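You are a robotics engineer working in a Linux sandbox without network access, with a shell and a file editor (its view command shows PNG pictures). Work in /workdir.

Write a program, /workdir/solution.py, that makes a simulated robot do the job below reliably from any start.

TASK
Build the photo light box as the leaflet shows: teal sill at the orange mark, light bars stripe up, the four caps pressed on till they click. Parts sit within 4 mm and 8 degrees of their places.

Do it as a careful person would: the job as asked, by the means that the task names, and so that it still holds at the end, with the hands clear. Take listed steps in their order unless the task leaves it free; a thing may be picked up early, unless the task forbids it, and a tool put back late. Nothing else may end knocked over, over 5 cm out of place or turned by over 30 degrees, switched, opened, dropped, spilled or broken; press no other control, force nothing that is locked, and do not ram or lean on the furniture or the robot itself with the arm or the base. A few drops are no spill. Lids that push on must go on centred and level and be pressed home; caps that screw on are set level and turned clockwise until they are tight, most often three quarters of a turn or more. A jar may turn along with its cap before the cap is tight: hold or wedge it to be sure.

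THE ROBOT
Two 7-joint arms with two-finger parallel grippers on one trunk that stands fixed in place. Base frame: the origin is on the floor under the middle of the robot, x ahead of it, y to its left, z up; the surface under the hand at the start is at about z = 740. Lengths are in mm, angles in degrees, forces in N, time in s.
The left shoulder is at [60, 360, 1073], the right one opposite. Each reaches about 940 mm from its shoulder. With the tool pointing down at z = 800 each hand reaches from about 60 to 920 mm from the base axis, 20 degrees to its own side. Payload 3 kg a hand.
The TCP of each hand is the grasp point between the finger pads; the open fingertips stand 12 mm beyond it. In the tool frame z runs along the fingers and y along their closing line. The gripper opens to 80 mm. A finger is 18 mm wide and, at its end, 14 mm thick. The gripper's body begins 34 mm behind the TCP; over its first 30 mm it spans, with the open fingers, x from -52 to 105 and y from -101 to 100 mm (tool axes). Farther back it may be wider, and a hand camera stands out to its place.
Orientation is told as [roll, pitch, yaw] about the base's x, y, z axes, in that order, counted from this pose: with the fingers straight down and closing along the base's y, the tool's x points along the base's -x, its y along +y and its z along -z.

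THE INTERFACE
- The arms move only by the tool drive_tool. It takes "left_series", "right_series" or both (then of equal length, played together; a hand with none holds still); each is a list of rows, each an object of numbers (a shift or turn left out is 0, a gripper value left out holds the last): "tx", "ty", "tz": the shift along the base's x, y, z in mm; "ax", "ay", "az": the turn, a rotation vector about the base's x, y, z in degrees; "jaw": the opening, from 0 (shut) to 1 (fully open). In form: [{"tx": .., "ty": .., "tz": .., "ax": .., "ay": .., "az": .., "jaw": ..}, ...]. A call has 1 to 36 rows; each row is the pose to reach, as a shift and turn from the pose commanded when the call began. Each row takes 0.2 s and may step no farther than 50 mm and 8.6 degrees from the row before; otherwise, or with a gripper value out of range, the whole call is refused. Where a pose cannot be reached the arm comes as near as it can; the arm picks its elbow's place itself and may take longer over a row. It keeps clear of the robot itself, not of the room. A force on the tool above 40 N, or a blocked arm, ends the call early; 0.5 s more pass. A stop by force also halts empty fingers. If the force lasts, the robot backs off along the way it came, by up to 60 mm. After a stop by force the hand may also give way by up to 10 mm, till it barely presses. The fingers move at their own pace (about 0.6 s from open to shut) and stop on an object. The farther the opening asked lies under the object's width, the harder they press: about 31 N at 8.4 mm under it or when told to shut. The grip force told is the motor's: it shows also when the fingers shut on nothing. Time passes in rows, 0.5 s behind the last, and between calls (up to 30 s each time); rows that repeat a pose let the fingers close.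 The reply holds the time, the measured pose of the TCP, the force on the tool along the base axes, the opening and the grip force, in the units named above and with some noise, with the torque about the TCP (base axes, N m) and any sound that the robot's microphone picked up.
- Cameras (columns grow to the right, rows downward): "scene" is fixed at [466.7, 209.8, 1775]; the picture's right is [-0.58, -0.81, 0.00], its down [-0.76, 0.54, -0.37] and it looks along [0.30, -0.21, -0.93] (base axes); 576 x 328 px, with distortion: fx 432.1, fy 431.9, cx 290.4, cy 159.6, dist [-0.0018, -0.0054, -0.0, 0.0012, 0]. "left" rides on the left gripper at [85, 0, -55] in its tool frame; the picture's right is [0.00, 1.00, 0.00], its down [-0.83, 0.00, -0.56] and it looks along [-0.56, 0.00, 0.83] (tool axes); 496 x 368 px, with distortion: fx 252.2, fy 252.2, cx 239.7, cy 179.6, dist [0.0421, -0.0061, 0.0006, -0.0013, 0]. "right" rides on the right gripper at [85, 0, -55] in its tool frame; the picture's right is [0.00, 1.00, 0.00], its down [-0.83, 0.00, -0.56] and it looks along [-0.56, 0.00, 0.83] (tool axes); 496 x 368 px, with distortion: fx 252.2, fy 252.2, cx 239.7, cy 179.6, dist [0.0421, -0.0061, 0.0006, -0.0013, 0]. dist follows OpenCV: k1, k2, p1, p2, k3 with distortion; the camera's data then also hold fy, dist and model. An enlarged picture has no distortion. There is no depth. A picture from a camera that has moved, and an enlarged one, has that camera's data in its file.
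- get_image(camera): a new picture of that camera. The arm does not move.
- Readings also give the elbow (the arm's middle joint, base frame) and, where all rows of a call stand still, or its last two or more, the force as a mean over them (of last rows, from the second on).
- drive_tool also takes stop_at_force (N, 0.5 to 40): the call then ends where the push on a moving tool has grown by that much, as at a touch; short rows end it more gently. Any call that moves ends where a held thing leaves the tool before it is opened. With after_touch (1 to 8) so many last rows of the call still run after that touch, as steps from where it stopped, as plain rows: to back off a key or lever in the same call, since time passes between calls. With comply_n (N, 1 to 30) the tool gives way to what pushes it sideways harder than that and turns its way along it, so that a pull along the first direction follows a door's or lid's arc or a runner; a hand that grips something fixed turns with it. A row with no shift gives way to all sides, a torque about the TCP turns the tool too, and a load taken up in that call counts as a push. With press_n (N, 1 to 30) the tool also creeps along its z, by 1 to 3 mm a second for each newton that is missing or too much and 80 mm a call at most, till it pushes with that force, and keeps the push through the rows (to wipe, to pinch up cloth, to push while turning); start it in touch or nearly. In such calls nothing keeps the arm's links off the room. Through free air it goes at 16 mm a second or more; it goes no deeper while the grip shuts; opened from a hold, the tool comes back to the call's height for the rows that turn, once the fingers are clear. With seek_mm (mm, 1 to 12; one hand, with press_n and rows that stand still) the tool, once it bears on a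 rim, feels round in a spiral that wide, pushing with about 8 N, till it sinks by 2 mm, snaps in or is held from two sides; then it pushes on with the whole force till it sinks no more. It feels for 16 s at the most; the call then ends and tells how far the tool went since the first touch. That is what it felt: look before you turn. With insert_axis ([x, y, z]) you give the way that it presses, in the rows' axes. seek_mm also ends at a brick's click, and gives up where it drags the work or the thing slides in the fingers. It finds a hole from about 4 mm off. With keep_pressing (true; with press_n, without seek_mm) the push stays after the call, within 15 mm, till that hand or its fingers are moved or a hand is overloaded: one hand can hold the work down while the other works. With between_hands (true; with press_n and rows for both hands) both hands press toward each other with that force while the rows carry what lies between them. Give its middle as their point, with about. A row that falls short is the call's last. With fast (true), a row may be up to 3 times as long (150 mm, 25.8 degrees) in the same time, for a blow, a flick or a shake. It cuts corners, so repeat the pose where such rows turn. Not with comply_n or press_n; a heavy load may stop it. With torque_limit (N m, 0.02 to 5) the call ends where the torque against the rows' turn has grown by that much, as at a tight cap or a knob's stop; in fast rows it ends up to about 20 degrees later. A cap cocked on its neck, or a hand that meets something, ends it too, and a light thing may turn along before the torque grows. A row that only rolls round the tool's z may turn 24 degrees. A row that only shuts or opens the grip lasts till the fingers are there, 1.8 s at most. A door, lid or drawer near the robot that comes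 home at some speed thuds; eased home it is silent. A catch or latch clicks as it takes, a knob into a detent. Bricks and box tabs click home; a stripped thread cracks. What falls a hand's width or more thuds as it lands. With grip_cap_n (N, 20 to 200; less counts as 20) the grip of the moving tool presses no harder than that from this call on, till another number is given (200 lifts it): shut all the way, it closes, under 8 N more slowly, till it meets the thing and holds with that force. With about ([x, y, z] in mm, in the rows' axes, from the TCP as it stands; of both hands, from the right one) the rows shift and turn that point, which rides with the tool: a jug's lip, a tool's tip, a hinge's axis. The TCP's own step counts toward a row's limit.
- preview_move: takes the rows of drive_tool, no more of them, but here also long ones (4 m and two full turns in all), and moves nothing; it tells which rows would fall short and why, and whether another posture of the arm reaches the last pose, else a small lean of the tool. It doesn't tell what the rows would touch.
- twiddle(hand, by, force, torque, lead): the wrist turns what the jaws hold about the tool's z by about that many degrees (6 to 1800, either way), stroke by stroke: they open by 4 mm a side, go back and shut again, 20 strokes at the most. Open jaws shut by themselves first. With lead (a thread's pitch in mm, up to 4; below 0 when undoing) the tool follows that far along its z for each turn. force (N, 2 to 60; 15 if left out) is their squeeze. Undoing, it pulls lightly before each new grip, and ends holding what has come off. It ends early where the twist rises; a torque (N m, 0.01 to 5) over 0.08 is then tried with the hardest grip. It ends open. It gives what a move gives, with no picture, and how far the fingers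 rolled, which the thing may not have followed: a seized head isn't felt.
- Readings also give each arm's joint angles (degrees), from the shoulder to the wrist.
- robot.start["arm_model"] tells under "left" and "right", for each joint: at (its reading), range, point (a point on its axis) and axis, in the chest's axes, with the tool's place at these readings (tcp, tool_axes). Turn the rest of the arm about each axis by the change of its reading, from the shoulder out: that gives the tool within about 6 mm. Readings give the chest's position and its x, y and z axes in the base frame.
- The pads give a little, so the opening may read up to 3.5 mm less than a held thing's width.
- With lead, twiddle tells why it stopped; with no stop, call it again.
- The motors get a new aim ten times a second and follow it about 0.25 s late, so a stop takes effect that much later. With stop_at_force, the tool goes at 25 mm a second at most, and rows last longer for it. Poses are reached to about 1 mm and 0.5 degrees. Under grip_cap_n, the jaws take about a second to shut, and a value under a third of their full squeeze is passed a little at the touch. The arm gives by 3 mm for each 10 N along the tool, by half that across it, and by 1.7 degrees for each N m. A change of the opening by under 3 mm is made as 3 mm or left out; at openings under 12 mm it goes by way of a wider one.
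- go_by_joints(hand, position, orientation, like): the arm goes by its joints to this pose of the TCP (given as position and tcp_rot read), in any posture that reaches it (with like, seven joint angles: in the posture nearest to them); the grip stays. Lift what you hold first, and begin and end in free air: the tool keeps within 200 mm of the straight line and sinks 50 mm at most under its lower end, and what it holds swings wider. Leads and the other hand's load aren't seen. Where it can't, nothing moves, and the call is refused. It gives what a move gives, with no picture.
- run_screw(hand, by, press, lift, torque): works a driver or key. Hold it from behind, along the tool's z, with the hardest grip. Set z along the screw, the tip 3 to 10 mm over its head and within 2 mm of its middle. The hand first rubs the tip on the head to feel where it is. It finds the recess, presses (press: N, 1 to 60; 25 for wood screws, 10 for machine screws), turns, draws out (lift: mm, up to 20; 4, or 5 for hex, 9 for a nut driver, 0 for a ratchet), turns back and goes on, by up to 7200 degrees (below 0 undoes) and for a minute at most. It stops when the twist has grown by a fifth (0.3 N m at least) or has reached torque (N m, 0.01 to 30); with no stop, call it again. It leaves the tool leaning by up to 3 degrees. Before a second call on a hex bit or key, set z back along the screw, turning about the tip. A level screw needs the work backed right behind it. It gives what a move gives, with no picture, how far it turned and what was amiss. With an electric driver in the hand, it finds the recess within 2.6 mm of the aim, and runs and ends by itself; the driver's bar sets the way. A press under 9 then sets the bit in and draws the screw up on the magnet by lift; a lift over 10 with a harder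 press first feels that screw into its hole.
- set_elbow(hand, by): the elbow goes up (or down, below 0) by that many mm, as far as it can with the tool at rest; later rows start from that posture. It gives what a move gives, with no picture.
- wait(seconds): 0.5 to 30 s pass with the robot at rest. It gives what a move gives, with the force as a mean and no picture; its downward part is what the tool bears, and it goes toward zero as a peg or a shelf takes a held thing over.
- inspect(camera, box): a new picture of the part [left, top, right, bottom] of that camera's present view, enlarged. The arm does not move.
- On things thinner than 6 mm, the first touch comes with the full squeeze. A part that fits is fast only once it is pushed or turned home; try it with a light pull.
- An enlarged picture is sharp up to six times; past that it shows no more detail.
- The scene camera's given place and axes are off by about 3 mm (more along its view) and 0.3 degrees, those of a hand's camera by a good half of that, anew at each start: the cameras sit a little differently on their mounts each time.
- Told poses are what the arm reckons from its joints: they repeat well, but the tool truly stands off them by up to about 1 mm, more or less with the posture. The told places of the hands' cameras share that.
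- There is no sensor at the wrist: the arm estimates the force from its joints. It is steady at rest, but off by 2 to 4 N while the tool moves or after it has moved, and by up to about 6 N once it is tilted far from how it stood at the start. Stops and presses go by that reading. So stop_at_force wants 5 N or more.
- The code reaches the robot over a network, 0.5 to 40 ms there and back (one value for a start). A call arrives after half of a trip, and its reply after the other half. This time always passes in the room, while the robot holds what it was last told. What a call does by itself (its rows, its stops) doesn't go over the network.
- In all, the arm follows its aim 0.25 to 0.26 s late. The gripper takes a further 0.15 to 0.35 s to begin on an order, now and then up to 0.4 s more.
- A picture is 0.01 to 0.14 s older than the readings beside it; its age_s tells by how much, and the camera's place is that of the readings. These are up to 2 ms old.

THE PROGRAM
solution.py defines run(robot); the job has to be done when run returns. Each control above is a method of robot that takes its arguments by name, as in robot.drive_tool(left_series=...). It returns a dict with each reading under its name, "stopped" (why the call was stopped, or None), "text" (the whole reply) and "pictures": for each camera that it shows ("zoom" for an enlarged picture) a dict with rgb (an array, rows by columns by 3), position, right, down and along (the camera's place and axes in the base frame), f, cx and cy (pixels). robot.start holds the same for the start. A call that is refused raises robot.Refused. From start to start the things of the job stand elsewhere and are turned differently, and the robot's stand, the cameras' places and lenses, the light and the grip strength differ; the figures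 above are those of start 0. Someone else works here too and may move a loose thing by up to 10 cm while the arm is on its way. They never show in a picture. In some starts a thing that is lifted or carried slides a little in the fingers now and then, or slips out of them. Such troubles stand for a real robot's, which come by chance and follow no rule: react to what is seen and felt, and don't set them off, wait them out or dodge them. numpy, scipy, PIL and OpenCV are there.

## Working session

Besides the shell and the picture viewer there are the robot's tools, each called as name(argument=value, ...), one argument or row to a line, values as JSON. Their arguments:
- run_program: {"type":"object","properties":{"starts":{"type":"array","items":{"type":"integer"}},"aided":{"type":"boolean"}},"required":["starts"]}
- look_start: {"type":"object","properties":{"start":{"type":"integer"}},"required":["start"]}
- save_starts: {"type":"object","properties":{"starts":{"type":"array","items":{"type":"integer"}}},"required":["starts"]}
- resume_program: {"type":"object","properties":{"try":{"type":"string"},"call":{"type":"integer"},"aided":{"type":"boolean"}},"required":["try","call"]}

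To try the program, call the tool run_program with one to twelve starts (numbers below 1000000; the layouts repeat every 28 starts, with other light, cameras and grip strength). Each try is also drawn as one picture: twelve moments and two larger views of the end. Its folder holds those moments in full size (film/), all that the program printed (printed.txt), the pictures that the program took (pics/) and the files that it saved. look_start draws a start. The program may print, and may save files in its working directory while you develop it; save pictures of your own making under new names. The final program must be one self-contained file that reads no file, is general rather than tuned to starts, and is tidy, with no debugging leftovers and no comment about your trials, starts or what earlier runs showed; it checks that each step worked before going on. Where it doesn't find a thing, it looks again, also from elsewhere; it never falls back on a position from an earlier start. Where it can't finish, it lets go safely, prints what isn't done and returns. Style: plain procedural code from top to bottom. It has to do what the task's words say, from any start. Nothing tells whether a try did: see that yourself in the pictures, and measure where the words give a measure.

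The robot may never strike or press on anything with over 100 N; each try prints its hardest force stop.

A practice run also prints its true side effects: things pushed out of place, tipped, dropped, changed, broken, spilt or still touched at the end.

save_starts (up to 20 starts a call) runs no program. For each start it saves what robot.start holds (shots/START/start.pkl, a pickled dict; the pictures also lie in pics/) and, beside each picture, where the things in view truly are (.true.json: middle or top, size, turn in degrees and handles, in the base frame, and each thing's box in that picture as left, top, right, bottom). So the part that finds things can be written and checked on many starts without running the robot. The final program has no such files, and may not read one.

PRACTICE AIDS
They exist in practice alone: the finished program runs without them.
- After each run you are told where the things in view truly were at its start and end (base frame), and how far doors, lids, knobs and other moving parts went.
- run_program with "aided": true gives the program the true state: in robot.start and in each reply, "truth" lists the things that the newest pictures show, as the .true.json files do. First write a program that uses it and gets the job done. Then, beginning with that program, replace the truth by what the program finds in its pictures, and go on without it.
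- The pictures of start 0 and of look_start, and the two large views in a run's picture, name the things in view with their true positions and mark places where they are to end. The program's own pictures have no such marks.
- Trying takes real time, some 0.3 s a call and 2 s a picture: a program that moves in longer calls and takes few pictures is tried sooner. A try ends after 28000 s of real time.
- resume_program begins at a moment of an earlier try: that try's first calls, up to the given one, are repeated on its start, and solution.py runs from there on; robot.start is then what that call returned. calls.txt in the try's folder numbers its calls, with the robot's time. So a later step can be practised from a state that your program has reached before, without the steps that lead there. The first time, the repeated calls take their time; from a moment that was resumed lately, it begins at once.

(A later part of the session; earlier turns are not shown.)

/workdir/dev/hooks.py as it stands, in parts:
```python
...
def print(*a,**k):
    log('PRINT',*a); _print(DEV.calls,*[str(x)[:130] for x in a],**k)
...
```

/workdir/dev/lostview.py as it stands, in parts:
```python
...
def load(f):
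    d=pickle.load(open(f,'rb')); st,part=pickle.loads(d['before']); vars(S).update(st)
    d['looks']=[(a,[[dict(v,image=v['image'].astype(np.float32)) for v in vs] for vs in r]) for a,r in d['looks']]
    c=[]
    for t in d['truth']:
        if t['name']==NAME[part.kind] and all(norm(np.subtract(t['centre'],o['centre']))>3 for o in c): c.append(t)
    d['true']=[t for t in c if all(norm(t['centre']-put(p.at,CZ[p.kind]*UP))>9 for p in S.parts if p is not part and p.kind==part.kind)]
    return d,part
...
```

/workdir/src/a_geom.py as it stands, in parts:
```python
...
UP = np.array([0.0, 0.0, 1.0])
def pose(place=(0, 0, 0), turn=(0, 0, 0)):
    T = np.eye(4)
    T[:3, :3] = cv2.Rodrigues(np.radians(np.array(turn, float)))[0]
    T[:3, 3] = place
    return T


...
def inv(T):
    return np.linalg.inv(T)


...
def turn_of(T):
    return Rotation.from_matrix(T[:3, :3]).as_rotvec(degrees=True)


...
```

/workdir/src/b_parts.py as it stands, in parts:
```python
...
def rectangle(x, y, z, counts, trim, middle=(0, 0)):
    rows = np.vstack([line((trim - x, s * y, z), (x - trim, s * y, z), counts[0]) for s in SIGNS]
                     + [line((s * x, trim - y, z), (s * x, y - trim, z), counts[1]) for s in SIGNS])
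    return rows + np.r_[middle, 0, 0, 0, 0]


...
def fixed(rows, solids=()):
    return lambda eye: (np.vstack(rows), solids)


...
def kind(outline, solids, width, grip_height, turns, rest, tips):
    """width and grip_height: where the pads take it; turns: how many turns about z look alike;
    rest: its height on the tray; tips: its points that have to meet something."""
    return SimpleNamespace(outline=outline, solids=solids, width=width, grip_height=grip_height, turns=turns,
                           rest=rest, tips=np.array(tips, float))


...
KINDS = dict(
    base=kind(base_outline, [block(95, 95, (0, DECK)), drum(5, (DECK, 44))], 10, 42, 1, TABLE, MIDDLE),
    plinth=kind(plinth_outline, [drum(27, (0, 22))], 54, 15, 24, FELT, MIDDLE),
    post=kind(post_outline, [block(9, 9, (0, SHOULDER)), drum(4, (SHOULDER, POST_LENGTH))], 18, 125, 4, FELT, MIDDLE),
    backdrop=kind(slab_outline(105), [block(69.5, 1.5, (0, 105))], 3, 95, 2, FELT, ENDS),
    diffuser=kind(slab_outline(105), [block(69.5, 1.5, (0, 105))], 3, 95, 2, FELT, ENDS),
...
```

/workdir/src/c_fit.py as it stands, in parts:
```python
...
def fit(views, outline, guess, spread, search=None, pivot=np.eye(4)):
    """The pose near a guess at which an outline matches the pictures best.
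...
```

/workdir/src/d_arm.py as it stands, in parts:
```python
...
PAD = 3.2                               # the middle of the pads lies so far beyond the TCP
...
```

```bash
cd /workdir && sed -n '/PLAN plinth/,$p' runs/022_start35/log.txt | grep -v "measure_in_hand" | head -50 | cut -c1-135; grep -A22 "PLAN roof" runs/022_start33/log.txt | cut -c1-135
```

```text
PLAN plinth right 1.0 0 [ 0.  0. 15.] 0 0
  fit39 measure sup 0.94 at [578.25  97.76 748.52] d [ 0.42 -1.01  1.66] [-0.04 -0.22 -0.  ]
  fit40 measure sup 0.25 at [576.09  98.81 747.45] d [-0.44  2.32 -1.07] [ 0.2  -0.05  0.  ]
PRINT Trying again: the plinth is not where it was.
== checkpoint lost plinth call 80 t 117.0
FOUND plinth [634.8  110.01 757.03] tilt 180 38s ('err', array([-1.2 ,  0.01, -1.97]), 0)
== checkpoint found plinth call 105 t 155.9
SHIFT plinth left 42.6 180 [0. 0. 8.] 0 0
  fit41 measure sup 0.86 at [634.91 110.8  768.27] d [ 0.37  0.78 -0.24] [-0.19  0.12 -0.  ]
  fit42 measure sup 0.82 at [634.74 110.81 769.19] d [ 0.04 -0.08 -0.92] [ 0.   -0.42  0.  ]
  fit43 measure sup 0.65 at [634.64 110.9  769.18] d [ 0.21 -0.06 -0.91] [ 0.02 -0.24  0.  ]
  STOP 118 stopped in row 20 (left hand): the force on the tool changed by as much as was asked
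== checkpoint lost plinth call 120 t 197.2
FOUND plinth [683.32 124.57 757.64] tilt 180 41s ('err', array([-0.68,  0.57, -1.36]), 0)
== checkpoint found plinth call 145 t 236.3
SHIFT plinth right 6.1 -135 [-8.49  0.    2.51] 0 0
  fit46 measure sup 0.74 at [684.14 124.2  767.  ] d [0.81 0.41 1.64] [0.35 0.26 0.  ]
  fit47 measure sup 0.65 at [684.41 123.91 768.29] d [ 0.2   0.32 -1.29] [-0.01 -0.04 -0.  ]
  fit48 measure sup 0.61 at [684.18 124.16 768.1 ] d [ 0.05  0.04 -1.11] [-0.    0.02  0.  ]
  STOP 159 stopped in row 20 (right hand): the force on the tool changed by as much as was asked
== checkpoint lost plinth call 161 t 286.4
FOUND plinth [681.99 112.71 775.79] tilt 90 102s ('err', array([-0.01,  1.71,  0.79]), 90)
== checkpoint found plinth call 210 t 376.6
SHIFT plinth left 5.3 -45 [-2.12  0.   13.12] 0 0
  fit51 measure sup 0.56 at [690.17 119.27 773.95] d [1.17 0.15 0.5 ] [ 0.11 -2.27 -0.  ]
  fit52 measure sup 0.42 at [690.06 119.09 774.23] d [-0.22  0.1   0.21] [-0.13  0.2  -0.  ]
  fit53 measure sup 0.44 at [690.14 119.21 774.3 ] d [-0.24  0.03  0.07] [0.01 0.4  0.  ]
== checkpoint lost plinth call 223 t 421.2
FOUND plinth [677.67 102.22 757.57] tilt 180 60s ('err', array([-1.33,  1.22, -1.43]), 0)
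== checkpoint found plinth call 248 t 459.6
SHIFT plinth left 6.5 -135 [-8.49  0.    2.51] 0 0
  fit56 measure sup 0.83 at [678.97 102.82 768.98] d [ 1.07 -0.9  -0.41] [-0.11 -0.03  0.  ]
  fit57 measure sup 0.64 at [679.43 102.75 768.05] d [ 0.46 -0.05  0.93] [ 0.01 -0.01  0.  ]
  fit58 measure sup 0.71 at [678.74 103.08 766.61] d [-0.26 -0.17  2.37] [-0.09  0.06 -0.  ]
== checkpoint lost plinth call 263 t 509.4
FOUND plinth [602.89 107.67 774.58] tilt 90 89s ('err', array([-1.11,  0.67, -0.42]), 90)
== checkpoint found plinth call 288 t 552.0
SHIFT plinth left 33.5 -90 [-3.  0. 11.] 0 0
  fit61 measure sup 0.86 at [592.23 109.   774.67] d [-0.22  0.27  0.26] [ 0.04 -0.52  0.  ]
  fit62 measure sup 0.85 at [592.68 109.19 774.48] d [0.2  0.24 0.43] [-0.03  0.03  0.  ]
  fit63 measure sup 0.78 at [592.36 109.13 774.61] d [0.04 0.14 0.11] [ 0.01 -0.09  0.  ]
PRINT Trying again: the plinth does not stay upright.
== checkpoint lost plinth call 303 t 597.9
FOUND plinth [601.59  87.75 774.58] tilt 90 70s ('err', array([-1.41,  0.75, -0.42]), 90)
== checkpoint found plinth call 328 t 636.0
SHIFT plinth left 8.0 -45 [-6.36  0.   17.36] 0 0
  fit66 measure sup 0.77 at [603.36  98.92 773.71] d [ 0.97  0.36 -0.3 ] [-0.08  0.09  0.  ]
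  fit67 measure sup 0.84 at [603.49  99.   774.54] d [-0.83  0.13 -0.1 ] [-0.01 -0.02 -0.  ]
  fit68 measure sup 0.78 at [603.41  98.99 774.34] d [-0.64  0.04 -0.08] [-0.01 -0.02  0.  ]
== checkpoint lost plinth call 343 t 680.0
PLAN roof left 27.1 50 [ 0.    0.   24.13] 0 0
  fit249 measure sup 0.99 at [931.66 205.03 748.02] d [0.42 0.4  0.65] [ 0.07  0.07 -0.03]
  fit250 measure sup 0.86 at [931.64 205.03 747.62] d [-0.02 -0.01 -0.4 ] [ 0.08 -0.07  0.  ]
  fit251 measure sup 0.87 at [931.66 205.03 747.75] d [-0.03 -0.01 -0.27] [ 0.04 -0.08  0.01]
  fit252 measure_in_hand sup 0.80 at [931.76 207.5  777.14] d [0.11 0.03 0.33] [ 0.05 -0.61  0.04]
  fit253 measure_in_hand sup 0.80 at [931.76 207.5  777.23] d [0.08 0.01 2.39] [ 0.03 -0.11  0.05]
  fit254 measure_in_hand sup 0.80 at [691.88 439.6  920.52] d [0.07 0.01 0.11] [ 0.04 -0.06 -0.03]
  fit255 measure_in_hand sup 0.80 at [691.87 439.6  920.59] d [ 0.04 -0.    2.16] [ 0.01  0.45 -0.09]
  STOP 772 stopped in row 15 (left hand): the force on the tool changed by as much as was asked
   lowered [-85.06   0.67   3.81  82.94   0.79   3.56] [-0.8, 0.3, 2.1]
  STOP 773 stopped in row 7 (left hand): the force on the tool changed by as much as was asked
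   lowered [-84.39   0.28   3.64  83.61   0.33   3.53] [-1.7, 0.1, 2.1]
   MISS 774
PRINT Trying again: the roof did not go in.
  fit256 measure_in_hand sup 0.79 at [692.55 438.69 920.91] d [-0.1   0.05  0.56] [-0.92 -0.85  0.51]
  fit257 measure_in_hand sup 0.91 at [692.76 438.65 920.98] d [-0.14  0.03  2.6 ] [-1.1  -0.96  0.22]
  fit258 measure_in_hand sup 0.91 at [692.75 438.64 920.97] d [-0.5   0.03  2.55] [-1.14 -8.95  0.17]
  fit259 measure_in_hand sup 0.91 at [692.76 438.64 920.95] d [0.21 0.03 2.57] [-1.08  7.02  0.29]
  STOP 789 stopped in row 13 (left hand): the force on the tool changed by as much as was asked
   lowered [-84.41   0.7    4.57  83.59   0.2    3.51] [-0.7, 0.4, 2.6]
  STOP 790 stopped in row 8 (left hand): the force on the tool changed by as much as was asked
   lowered [-84.26   0.52   4.95  83.73  -0.06   2.97] [-1.0, 0.6, 2.8]
   MISS 791
```

```bash
cd /workdir && for a in "38 35[0-9]|36[0-9]" "32 39[6-9]|40[0-6]" "44 36[9]|37[0-6]" "6 53[89]|54[0-5]"; do set -- $a; echo == $1; grep -E "^($2) " runs/022_start$1/joints.txt | sed -E 's/\[[^]]*\] \[[^]]*\] ([^ ]*)$/\1/' | cut -c1-100;  grep -E "^($2) " runs/022_start$1/calls.txt | cut -d' ' -f2 | tr '\n' ' '; echo; done; grep -E "held sill" runs/022_start38/truth.txt | grep -o "^[0-9]* \|front sill[^;]*" | tr '\n' ' '
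```

```text
== 38
352 drive_tool [577.5, 32.5, 950.0] [-0.2, 19.5, -91.5] 2.3
354 drive_tool [576.3, 32.7, 935.7] [-0.2, 19.6, -91.5] 2.3
355 drive_tool [576.4, 32.9, 935.8] [-0.2, 19.5, -91.0] 2.3
356 drive_tool [577.4, 32.6, 936.6] [-0.2, 19.6, -91.5] 2.3
357 drive_tool [577.8, 33.2, 908.3] [-0.2, 19.6, -91.5] 2.3
358 drive_tool [576.9, 33.2, 908.6] [-0.2, 19.6, -91.5] 2.3
359 drive_tool [576.5, 32.4, 907.5] [-0.2, 19.6, -91.5] 2.3
360 drive_tool [576.9, 33.2, 907.5] [-0.2, 19.6, -91.5] 2.3
362 drive_tool [576.9, 33.3, 893.0] [-0.2, 19.6, -91.5] 2.3
365 drive_tool [577.4, 33.4, 949.8] [-0.2, 19.5, -91.0] 2.3
366 drive_tool [764.6, 288.4, 979.5] [-2.3, 18.4, 76.1] 2.3
367 drive_tool [772.3, 299.4, 979.8] [0.3, 20.0, 84.0] 0.0
368 wait [772.2, 299.3, 979.8] [0.2, 20.0, 83.9] 0.0
369 drive_tool [772.2, 299.3, 979.8] [0.2, 20.0, 83.9] 19.0
492.8 492.8 495.3 495.3 496.7 497.6 498.5 502.7 503.6 504.5 505.4 505.5 509.1 509.1 509.1 511.3 519.1 520.0 522.0 523.3 
== 32
397 drive_tool [785.9, 240.9, 774.4] [0.2, 20.3, -93.8] 11.1
399 drive_tool [785.8, 240.2, 774.2] [0.2, 20.3, -93.8] 2.2
400 drive_tool [785.8, 240.7, 805.1] [0.2, 20.3, -93.8] 2.2
403 wait [785.8, 240.7, 804.9] [0.2, 20.3, -93.8] 2.2
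404 drive_tool [785.8, 241.2, 845.2] [0.2, 20.3, -93.8] 2.2
405 drive_tool [785.5, 240.4, 997.2] [0.2, 20.2, -93.8] 0.0
406 wait [785.5, 240.4, 997.3] [0.2, 20.3, -93.8] 0.0
579.5 580.8 580.8 582.1 584.2 584.2 584.3 587.0 589.1 591.1 593.2 
== 44
369 drive_tool [662.7, 211.8, 788.9] [-0.3, -0.4, -96.8] 36.4
370 drive_tool [662.4, 211.5, 769.5] [-0.3, -0.4, -96.8] 36.4
372 drive_tool [662.6, 211.6, 769.7] [-0.3, -0.4, -96.8] 21.4
373 drive_tool [662.9, 212.1, 799.5] [-0.3, -0.4, -96.8] 21.4
375 drive_tool [662.8, 210.6, 874.1] [0.1, -0.3, -96.8] 0.0
376 wait [662.7, 210.8, 873.4] [-0.1, -0.3, -96.8] 0.0
542.5 544.0 544.0 545.7 547.9 547.9 549.6 551.6 
== 6
538 drive_tool [748.1, -368.7, 784.0] [-0.1, -20.1, 0.0] 32.5
539 drive_tool [748.1, -368.6, 764.0] [-0.1, -20.1, 0.0] 32.5
541 drive_tool [748.0, -368.6, 764.0] [-0.1, -20.1, 0.0] 17.2
542 drive_tool [747.7, -368.5, 794.5] [-0.1, -20.0, 0.0] 17.2
544 drive_tool [747.3, -368.0, 944.1] [-0.1, -20.1, 0.0] 0.0
545 wait [747.2, -368.0, 944.0] [-0.1, -20.1, 0.0] 0.0
770.3 772.0 772.0 773.8 775.9 775.9 778.2 780.2 
341  front sill [702.0, 377.0, 792.0] -96.0 1 342  front sill [702.0, 377.0, 792.0] -96.0 1 346  front sill [515.0, -56.0, 988.0] 89.0 1 347  front sill [515.0, -56.0, 988.0] 89.0 1 350  front sill [635.0, -57.0, 989.0] 89.0 1 351  front sill [635.0, -57.0, 989.0] 89.0 1 353  front sill [577.0, 4.0, 938.0] 89.0 1 361  front sill [576.0, 4.0, 896.0] 89.0 1 363  front sill [576.0, 4.0, 881.0] 89.0 1 364  front sill [576.0, 4.0, 881.0] 89.0 1 
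```

```bash
cd /workdir && cat > /tmp/d.py <<'E'
exec(open('/workdir/dev/errs.py').read().split('def truths')[0])
np.set_printoptions(precision=2)
for run in sys.argv[1:]:
  out=[]; last=None; seen=set()
  for f in sorted(glob.glob(run+'/fit*.pkl')):
    d=pickle.load(open(f,'rb'))
    if d['who']!='corner_seen': continue
    key=d['views'][0]['tool'].tobytes()
    if key in seen: continue
    seen.add(key); part=d['held']
    vs=[dict(v,image=v['image'].astype(np.float32)) for v in d['views']]
    h=2*KINDS[part.kind].solids[0][1][2]
    pivot=pose((inv(part.in_hand)@pose(PAD*UP))[:3,3])
    edges=fixed([rectangle(69.45,1.5,h,(100,20),0.4)])
    at,s=fit(vs,edges,vs[0]['tool']@part.in_hand,(0.2,0.3,0.2,0,10,0),None,pivot)
    out.append(f"{part.kind[:2]}{f[-7:-4]}@{at[2,3]:.0f}:{turn_of(inv(vs[0]['tool']@part.in_hand)@at)[1]:.1f}({s:.2f})")
  print(run,' '.join(out))
E
OMP_NUM_THREADS=1 python3 /tmp/d.py runs/022_start{6,32,46,33}; grep "held sill" runs/022_start32/truth.txt | grep -o "^[0-9]* \|front sill[^;]*" | tr '\n' ' '
```

```text
runs/022_start6 ba108@923:-2.3(0.95) ba114@881:-2.3(0.96) ba115@866:-2.3(0.96) di124@922:0.2(0.99) di127@881:0.2(1.00) di128@866:0.2(1.00) di137@923:0.1(0.99) di140@882:0.1(0.99) di141@867:0.1(1.00) si150@923:-1.1(1.00) si161@881:-0.9(0.99) si162@866:-1.2(1.00) si169@922:-0.7(1.00) si181@880:-0.7(0.99) si182@864:-0.9(1.00)
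runs/022_start32 ba099@925:0.5(1.00) ba101@884:0.1(1.00) ba102@869:0.1(1.00) di111@925:0.1(0.92) di113@883:0.1(0.88) di114@868:0.1(0.88) di123@924:0.0(1.00) di126@883:0.1(0.96) di127@868:0.1(1.00) si136@924:1.3(1.00) si140@883:0.0(1.00) si141@867:-0.7(1.00) si148@926:0.3(0.82) si152@885:-3.6(0.21) si153@873:-3.9(0.55)
runs/022_start46 ba116@924:-0.0(1.00) ba118@882:0.0(1.00) ba119@867:0.0(1.00) di129@924:0.2(1.00) di132@882:0.1(1.00) di133@867:0.1(1.00) di142@923:0.1(0.98) di145@881:0.1(1.00) di146@866:0.1(1.00) si155@924:1.3(1.00) si159@883:0.0(1.00) si160@868:-0.2(0.92) si167@925:0.2(1.00) si171@882:0.3(1.00) si172@868:0.4(0.83) si179@924:1.5(1.00) si183@882:0.1(1.00) si184@867:0.1(1.00) si191@924:1.6(1.00) si195@883:0.1(1.00)
runs/022_start33 ba095@924:-0.0(1.00) ba098@882:0.0(1.00) ba099@868:0.0(1.00) di108@924:1.0(1.00) di110@882:1.1(1.00) di111@867:1.1(1.00) di120@925:0.2(1.00) di123@882:0.2(1.00) di124@867:0.2(1.00) si133@925:-0.0(1.00) si135@883:-0.0(1.00) si136@868:0.2(0.50) si143@925:0.1(0.98) si145@882:0.1(0.97) si146@866:3.3(0.58) si153@924:0.0(1.00) si155@883:-0.1(1.00) si156@868:0.4(0.66) si163@924:0.1(1.00) si165@882:0.0(1.00)
321  front sill [709.0, 250.0, 792.0] -94.0 0 322  front sill [709.0, 250.0, 792.0] -94.0 0 325  front sill [517.0, -120.0, 987.0] -90.0 0 326  front sill [517.0, -120.0, 987.0] -90.0 0 329  front sill [636.0, -120.0, 988.0] -90.0 1 330  front sill [636.0, -120.0, 988.0] -90.0 1 332  front sill [577.0, -60.0, 937.0] -89.0 0 345  front sill [576.0, -60.0, 895.0] -90.0 0 347  front sill [576.0, -60.0, 880.0] -90.0 0 348  front sill [576.0, -60.0, 880.0] -90.0 0 358  front sill [785.0, 225.0, 792.0] -93.0 0 359  front sill [785.0, 225.0, 792.0] -93.0 0 364  front sill [508.0, -90.0, 999.0] -90.0 1 365  front sill [508.0, -90.0, 999.0] -90.0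 1 368  front sill [628.0, -119.0, 973.0] -89.0 1 369  front sill [628.0, -119.0, 973.0] -89.0 1 371  front sill [577.0, -67.0, 937.0] -89.0 1 385  front sill [576.0, -68.0, 902.0] -89.0 14 387  front sill [577.0, -68.0, 894.0] -90.0 21 390  front sill [580.0, -70.0, 867.0] -90.0 26 401  front sill [784.0, 212.0, 793.0] -94.0 0 402  front sill [784.0, 212.0, 793.0] -94.0 0 
```

```bash
cd /workdir && ls && ls src dev && wc -l src/*.py && cat dev/build.sh && cat src/a_geom.py src/b_parts.py
```

```text
dev
m.png
m0.png
m1.png
m2.png
o1.txt
o2.txt
pics
runs
shots
solution.py
src
start0
dev:
bias.py
build.sh
bundle.py
callpics.py
corner.py
corr.pkl
drops.py
dropview.py
errs.py
force.py
hooks.py
inhand.py
lost_test.py
lostview.py
lt2.py
mini.py
mont.py
pics.py
plan_test.py
recal.py
resume.txt
rim.py
shape.py
shift_test.py
slides.py
src_bak1
sub.py
sum.sh
t1.py
t2.py
t3.py
t4.py
t5.py
t6.py
t7.py
t8.py
topview.py
vis0.py
x1.py
x2.py
x3.py
x4.py
x5.py
x6.py
x7.py
x8.py
x9.py

src:
a_geom.py
b_parts.py
c_fit.py
d_arm.py
e_look.py
e_lost.py
f_plan.py
g_build.py
h_run.py
  115 src/a_geom.py
  163 src/b_parts.py
  137 src/c_fit.py
  242 src/d_arm.py
  316 src/e_look.py
  189 src/e_lost.py
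  178 src/f_plan.py
  376 src/g_build.py
   95 src/h_run.py
 1811 total
#!/bin/bash
cd /workdir; cat src/*.py > solution.py
for f in "$@"; do cat $f >> solution.py; done
python3 -c "import runpy;assert 'run' in runpy.run_path('solution.py');print('built')"
python3 -m pyflakes solution.py 2>/dev/null | grep -v "redefinition\|imported but" | head
from types import SimpleNamespace

import cv2
import numpy as np
from scipy.optimize import least_squares
from scipy.spatial.transform import Rotation

# ---------------------------------------------------------------- poses and solids
# A pose is a 4 x 4 matrix. A solid is (pose of its middle, half sizes, whether it is round).

UP = np.array([0.0, 0.0, 1.0])


def pose(place=(0, 0, 0), turn=(0, 0, 0)):
    T = np.eye(4)
    T[:3, :3] = cv2.Rodrigues(np.radians(np.array(turn, float)))[0]
    T[:3, 3] = place
    return T


def flat(place, yaw=0.0):
    return pose(place, (0, 0, yaw))


def raised(T, height, way=UP):
    T = np.array(T)
    T[..., :3, 3] += height * way
    return T


def inv(T):
    return np.linalg.inv(T)


def put(T, points):
    return np.asarray(points, float) @ T[:3, :3].T + T[:3, 3]


def turn_of(T):
    return Rotation.from_matrix(T[:3, :3]).as_rotvec(degrees=True)


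def yaw_of(T):
    return np.degrees(np.arctan2(T[1, 0], T[0, 0]))


def tilt_of(T):
    return np.degrees(np.arccos(np.clip(T[2, 2], -1, 1)))


def norm(v):
    return np.linalg.norm(v, axis=-1)


def unit(v):
    return v / np.maximum(norm(v), 1e-9)[..., None]


def dot(a, b):
    return (a * b).sum(-1, keepdims=True)


def wrap(angle):
    return (angle + 180) % 360 - 180


def block(x, y, z):
    """A box from its three ranges; a single number stands for a range about zero."""
    ends = np.array([(-r, r) if np.isscalar(r) else sorted(r) for r in (x, y, z)], float)
    return pose(ends.mean(1)), (ends[:, 1] - ends[:, 0]) / 2, False


def drum(radius, z):
    return block(radius, radius, z)[:2] + (True,)


def moved(T, solids):
    return [(T @ at, half, is_round) for at, half, is_round in solids]


def gaps(poses, halves, solids):
    """For each set of boxes (poses: sets x boxes x 4 x 4), its least gap to the solids, up to 30 mm."""
    least = np.full(len(poses), 30.0)
    if not solids:
        return least
    others, sizes = np.array([s[0] for s in solids]), np.array([s[1] for s in solids])
    extent = np.einsum("pbij,bj->pbi", np.abs(poses[..., :3, :3]), halves)[:, :, None]
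    extent = extent + np.einsum("sij,sj->si", np.abs(others[:, :3, :3]), sizes)
    apart = poses[:, :, None, :3, 3] - others[:, :3, 3]
    p, b, s = np.nonzero((np.abs(apart) - extent).max(-1) < 30)
    mine, theirs = poses[p, b, :3, :3].transpose(0, 2, 1), others[s, :3, :3].transpose(0, 2, 1)
    axes = np.concatenate([mine, theirs, np.cross(mine[:, :, None], theirs[:, None]).reshape(-1, 9, 3)], 1)
    axes = axes / np.maximum(norm(axes), 1e-3)[..., None]
    gap = np.abs(axes @ apart[p, b, s][..., None]) - np.abs(axes @ mine.transpose(0, 2, 1)) @ halves[b][..., None]
    gap -= np.abs(axes @ theirs.transpose(0, 2, 1)) @ sizes[s][..., None]
    np.minimum.at(least, p, gap[..., 0].max(1, initial=-99))
    return least


def hidden(eye, points, solids, grow):
    """Which of the points lie behind one of the solids, grown by that much."""
    out = np.zeros(len(points), bool)
    for at, half, is_round in solids:
        start = (eye - at[:3, 3]) @ at[:3, :3]
        way = (points - eye) @ at[:3, :3] + 1e-9
        ends = np.stack([(-half - grow - start) / way, (half + grow - start) / way])
        enter, leave = ends.min(0).max(1), ends.max(0).min(1)
        if is_round:
            a, b = (way[:, :2] ** 2).sum(1), way[:, :2] @ start[:2]
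            root = np.sqrt(np.maximum(b * b - a * (start[:2] @ start[:2] - (half[0] + grow) ** 2), 0))
            enter, leave = np.maximum(enter, (-b - root) / a), np.minimum(leave, (-b + root) / a)
        out |= np.maximum(enter, 0) < np.minimum(leave, 1)
    return out


# ---------------------------------------------------------------- the kit
# Each part has its origin in the middle of its underside, z up and x along its length. An outline gives,
# for an eye in that frame, rows of (edge point, edge direction) and the solids that may hide them.

TABLE = 740.0
FELT = TABLE + 8
DECK = 32.0             # the top of the base
PITCH = 75.0            # from the middle of the base to a socket, along each side
SHOULDER = 131.7        # the length of a post without its pin
POST_LENGTH = 159.0
SOCKET_DEPTH = 26.0
POST_TOP = DECK - SOCKET_DEPTH + SHOULDER
SIGNS = (-1, 1)


def line(a, b, count):
    a, b = np.array(a, float), np.array(b, float)
    return np.c_[a + (b - a) * (np.arange(count)[:, None] + 0.5) / count, np.tile(unit(b - a), (count, 1))]


def rectangle(x, y, z, counts, trim, middle=(0, 0)):
    rows = np.vstack([line((trim - x, s * y, z), (x - trim, s * y, z), counts[0]) for s in SIGNS]
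                     + [line((s * x, trim - y, z), (s * x, y - trim, z), counts[1]) for s in SIGNS])
    return rows + np.r_[middle, 0, 0, 0, 0]


def ring(radius, z, count, x=0.0):
    t = np.arange(count) * 2 * np.pi / count
    return np.c_[x + radius * np.cos(t), radius * np.sin(t), np.full(count, z), -np.sin(t), np.cos(t), 0 * t]


def flanks(radius, z, count, eye):
    """The two lines along which the eye sees an upright cylinder end."""
    angles = np.arctan2(eye[1], eye[0]) + np.arccos(radius / max(norm(eye[:2]), radius)) * np.array(SIGNS)
    return np.vstack([line((x, y, z[0]), (x, y, z[1]), count)
                      for x, y in zip(radius * np.cos(angles), radius * np.sin(angles))])


def all_round(rows):
    return np.vstack([np.c_[put(T, rows[:, :3]), put(T, rows[:, 3:])]
                      for T in (flat((0, 0, 0), yaw) for yaw in (0, 90, 180, 270))])


def fixed(rows, solids=()):
    return lambda eye: (np.vstack(rows), solids)


def facing(rim, eye):
    """Which points of a rectangle about the origin lie over a side that the eye sees."""
    return dot(rim[:, :2] * (1 - np.abs(rim[:, 3:5])), eye[:2] - rim[:, :2])[:, 0] > 0


SOCKET_EDGES = rectangle(9.5, 9.5, DECK, (8, 8), 1.2, (PITCH, PITCH))
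BASE_EDGES = [all_round(SOCKET_EDGES), line((-87.1, -48, DECK), (-87.1, 48, DECK), 20),
              *(line((-93.5, s * 49.75, DECK), (-88, s * 49.75, DECK), 3) for s in SIGNS)]
POST_EDGES = all_round(np.vstack(
    [line((9, 9, 3), (9, 9, SHOULDER - 2), 30), line((4.5, -1.8, SHOULDER), (4.5, 1.8, SHOULDER), 3)]
    + [rows for s in SIGNS for rows in (line((9, s * 2.3, 3), (9, s * 2.3, SHOULDER - 2), 16),
                                        line((9, s * 2.8, SHOULDER), (9, s * 8.5, SHOULDER), 5),
                                        line((5, s * 2.3, SHOULDER), (8.5, s * 2.3, SHOULDER), 3),
                                        line((9, s * 2.8, 0), (9, s * 8.5, 0), 6))]))
POST_BODY = [block((i * 2.3, i * 9), (j * 2.3, j * 9), (0, SHOULDER)) for i in SIGNS for j in SIGNS] + [
    block(4.5, 4.5, (0, SHOULDER)), drum(4, (SHOULDER, POST_LENGTH - 2.3))]


def base_outline(eye):
    rim = rectangle(95, 95, DECK, (36, 36), 9)
    return np.vstack(BASE_EDGES + [rim[~facing(rim, eye)]]), ()


def post_outline(eye):
    return np.vstack([POST_EDGES, ring(1.75, POST_LENGTH, 8), ring(4, POST_LENGTH - 2.3, 20),
                      flanks(4, (SHOULDER + 2, POST_LENGTH - 3), 9, eye)]), POST_BODY


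def round_outline(radius, top_radius, foot, rim, top, hole=4.5):
    return lambda eye: (np.vstack([ring(top_radius, top, 36), ring(radius, rim, 36), ring(radius, foot, 36),
                                   ring(hole, foot, 24), flanks(radius, (foot + 1, rim - 1), 6, eye)]),
                        [drum(radius, (foot, rim))])


def slab_outline(height):
    return fixed([rectangle(69.45, 1.5, z, (24, 30), 0.4) for z in (0, height)]
                 + [line((i * 69.45, j * 1.5, 1), (i * 69.45, j * 1.5, height - 1), 14) for i in SIGNS for j in SIGNS],
                 [block(69.45, 1.5, (0, height))])


def beam_outline(height, above=(), below=()):
    """The edges of the face that the eye sees, with the marks on it; from the side, also the other face's near edge."""
    def outline(eye):
        z, marks = (height, above) if eye[2] > height / 2 else (0, below)
        rows = [rectangle(87, 11, z, (36, 8), 4), ring(4.7, z, 20, PITCH), ring(4.7, z, 20, -PITCH), *marks]
        if abs(eye[1]) > 1.5 * abs(eye[2]):
            rows.append(line((-83, 11 * np.sign(eye[1]), height - z), (83, 11 * np.sign(eye[1]), height - z), 36))
        return np.vstack(rows), ()
    return outline


def plinth_outline(eye):
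    return np.vstack([ring(24, 22, 48), ring(26, 22, 48), ring(27, 0, 48), flanks(27, (1, 20), 6, eye)]), [drum(26.8, (0, 21))]


def roof_outline(eye):
    rows, knob = round_outline(11, 9.1, 14, 23.7, 26)(eye)
    rim = rectangle(84, 62, 8, (30, 24), 2)
    rim[facing(rim, eye), 2] = 5
    return np.vstack([rim, rows[36:]]), knob


def kind(outline, solids, width, grip_height, turns, rest, tips):
    """width and grip_height: where the pads take it; turns: how many turns about z look alike;
    rest: its height on the tray; tips: its points that have to meet something."""
    return SimpleNamespace(outline=outline, solids=solids, width=width, grip_height=grip_height, turns=turns,
                           rest=rest, tips=np.array(tips, float))


MIDDLE, ENDS, HOLES = [(0, 0, 0)], [(-69.5, 0, 0), (69.5, 0, 0)], [(-PITCH, 0, 0), (PITCH, 0, 0)]
KINDS = dict(
    base=kind(base_outline, [block(95, 95, (0, DECK)), drum(5, (DECK, 44))], 10, 42, 1, TABLE, MIDDLE),
    plinth=kind(plinth_outline, [drum(27, (0, 22))], 54, 15, 24, FELT, MIDDLE),
    post=kind(post_outline, [block(9, 9, (0, SHOULDER)), drum(4, (SHOULDER, POST_LENGTH))], 18, 125, 4, FELT, MIDDLE),
    backdrop=kind(slab_outline(105), [block(69.5, 1.5, (0, 105))], 3, 95, 2, FELT, ENDS),
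    diffuser=kind(slab_outline(105), [block(69.5, 1.5, (0, 105))], 3, 95, 2, FELT, ENDS),
    sill=kind(slab_outline(28), [block(69.5, 1.5, (0, 28))], 3, 19, 2, FELT, ENDS),
    rail=kind(beam_outline(8), [block(87, 11, (0, 8))], 22, 4, 2, FELT + 8, HOLES),
    bar=kind(beam_outline(10, [rectangle(40.1, 3, 10, (16, 4), 0.7)], [rectangle(58, 6, 0, (20, 4), 0.7)]),
             [block(87, 11, (0, 10))], 22, 5, 2, FELT + 8, HOLES),
    cap=kind(round_outline(9, 7, 0.2, 12, 14), [drum(9, (0, 14))], 18, 10, 24, FELT, MIDDLE),
    roof=kind(roof_outline, [block(84, 62, (5, 8)), drum(11, (8, 26))], 22, 20, 2, FELT,
              [(-84, 0, 0), (84, 0, 0)]))
SLABS = ("backdrop", "diffuser", "sill")
BEAMS = ("rail", "bar")

# The two trays, each named for the parts in its first two rests. x runs from the first rest to the back.
TRAYS = dict(
    rail=dict(x=(-20, 290), y=(-173, 107), loose=dict(plinth=1),
              holds=[("rail", 0, 0), ("rail", 52, 0), ("sill", 100.4, 21), ("diffuser", 150.4, 21),
                     ("diffuser", 205.4, 21), ("backdrop", 260.4, 21), ("post", 190, -146), ("post", 260, -146)]),
    bar=dict(x=(-20, 290), y=(-140, 140), loose=dict(cap=4, roof=1),
             holds=[("bar", 0, 0), ("bar", 52, 0), ("post", 190, 112), ("post", 260, 112)]))


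def holder_solids(name):
    if name == "post":
        return [block(15, 15, (0, 17))]
    if name in SLABS:
        return [block((s * 38, s * 53), 8, (0, 11)) for s in SIGNS]
    return [block((s * 38, s * 54), 10, (0, 8)) for s in SIGNS]


# The leaflet's steps: each kind of part and its places. The base's x runs from the orange mark to the back.
CORNERS = [(i * PITCH, j * PITCH) for i in SIGNS for j in SIGNS]
STEPS = [("plinth", [flat((0, 0, DECK))]),
         ("post", [flat((x, y, DECK - SOCKET_DEPTH)) for x, y in CORNERS]),
         ("backdrop", [flat((PITCH, 0, DECK), 90)]),
         ("diffuser", [flat((0, s * PITCH, DECK)) for s in SIGNS]),
         ("sill", [flat((-PITCH, 0, DECK), 90)]),
         ("rail", [flat((0, s * PITCH, POST_TOP)) for s in SIGNS]),
         ("bar", [flat((s * PITCH, 0, POST_TOP + 8), 90) for s in SIGNS]),
         ("cap", [flat((x, y, POST_TOP + 18)) for x, y in CORNERS]),
         ("roof", [flat((0, 0, POST_TOP + 3), 90)])]
```

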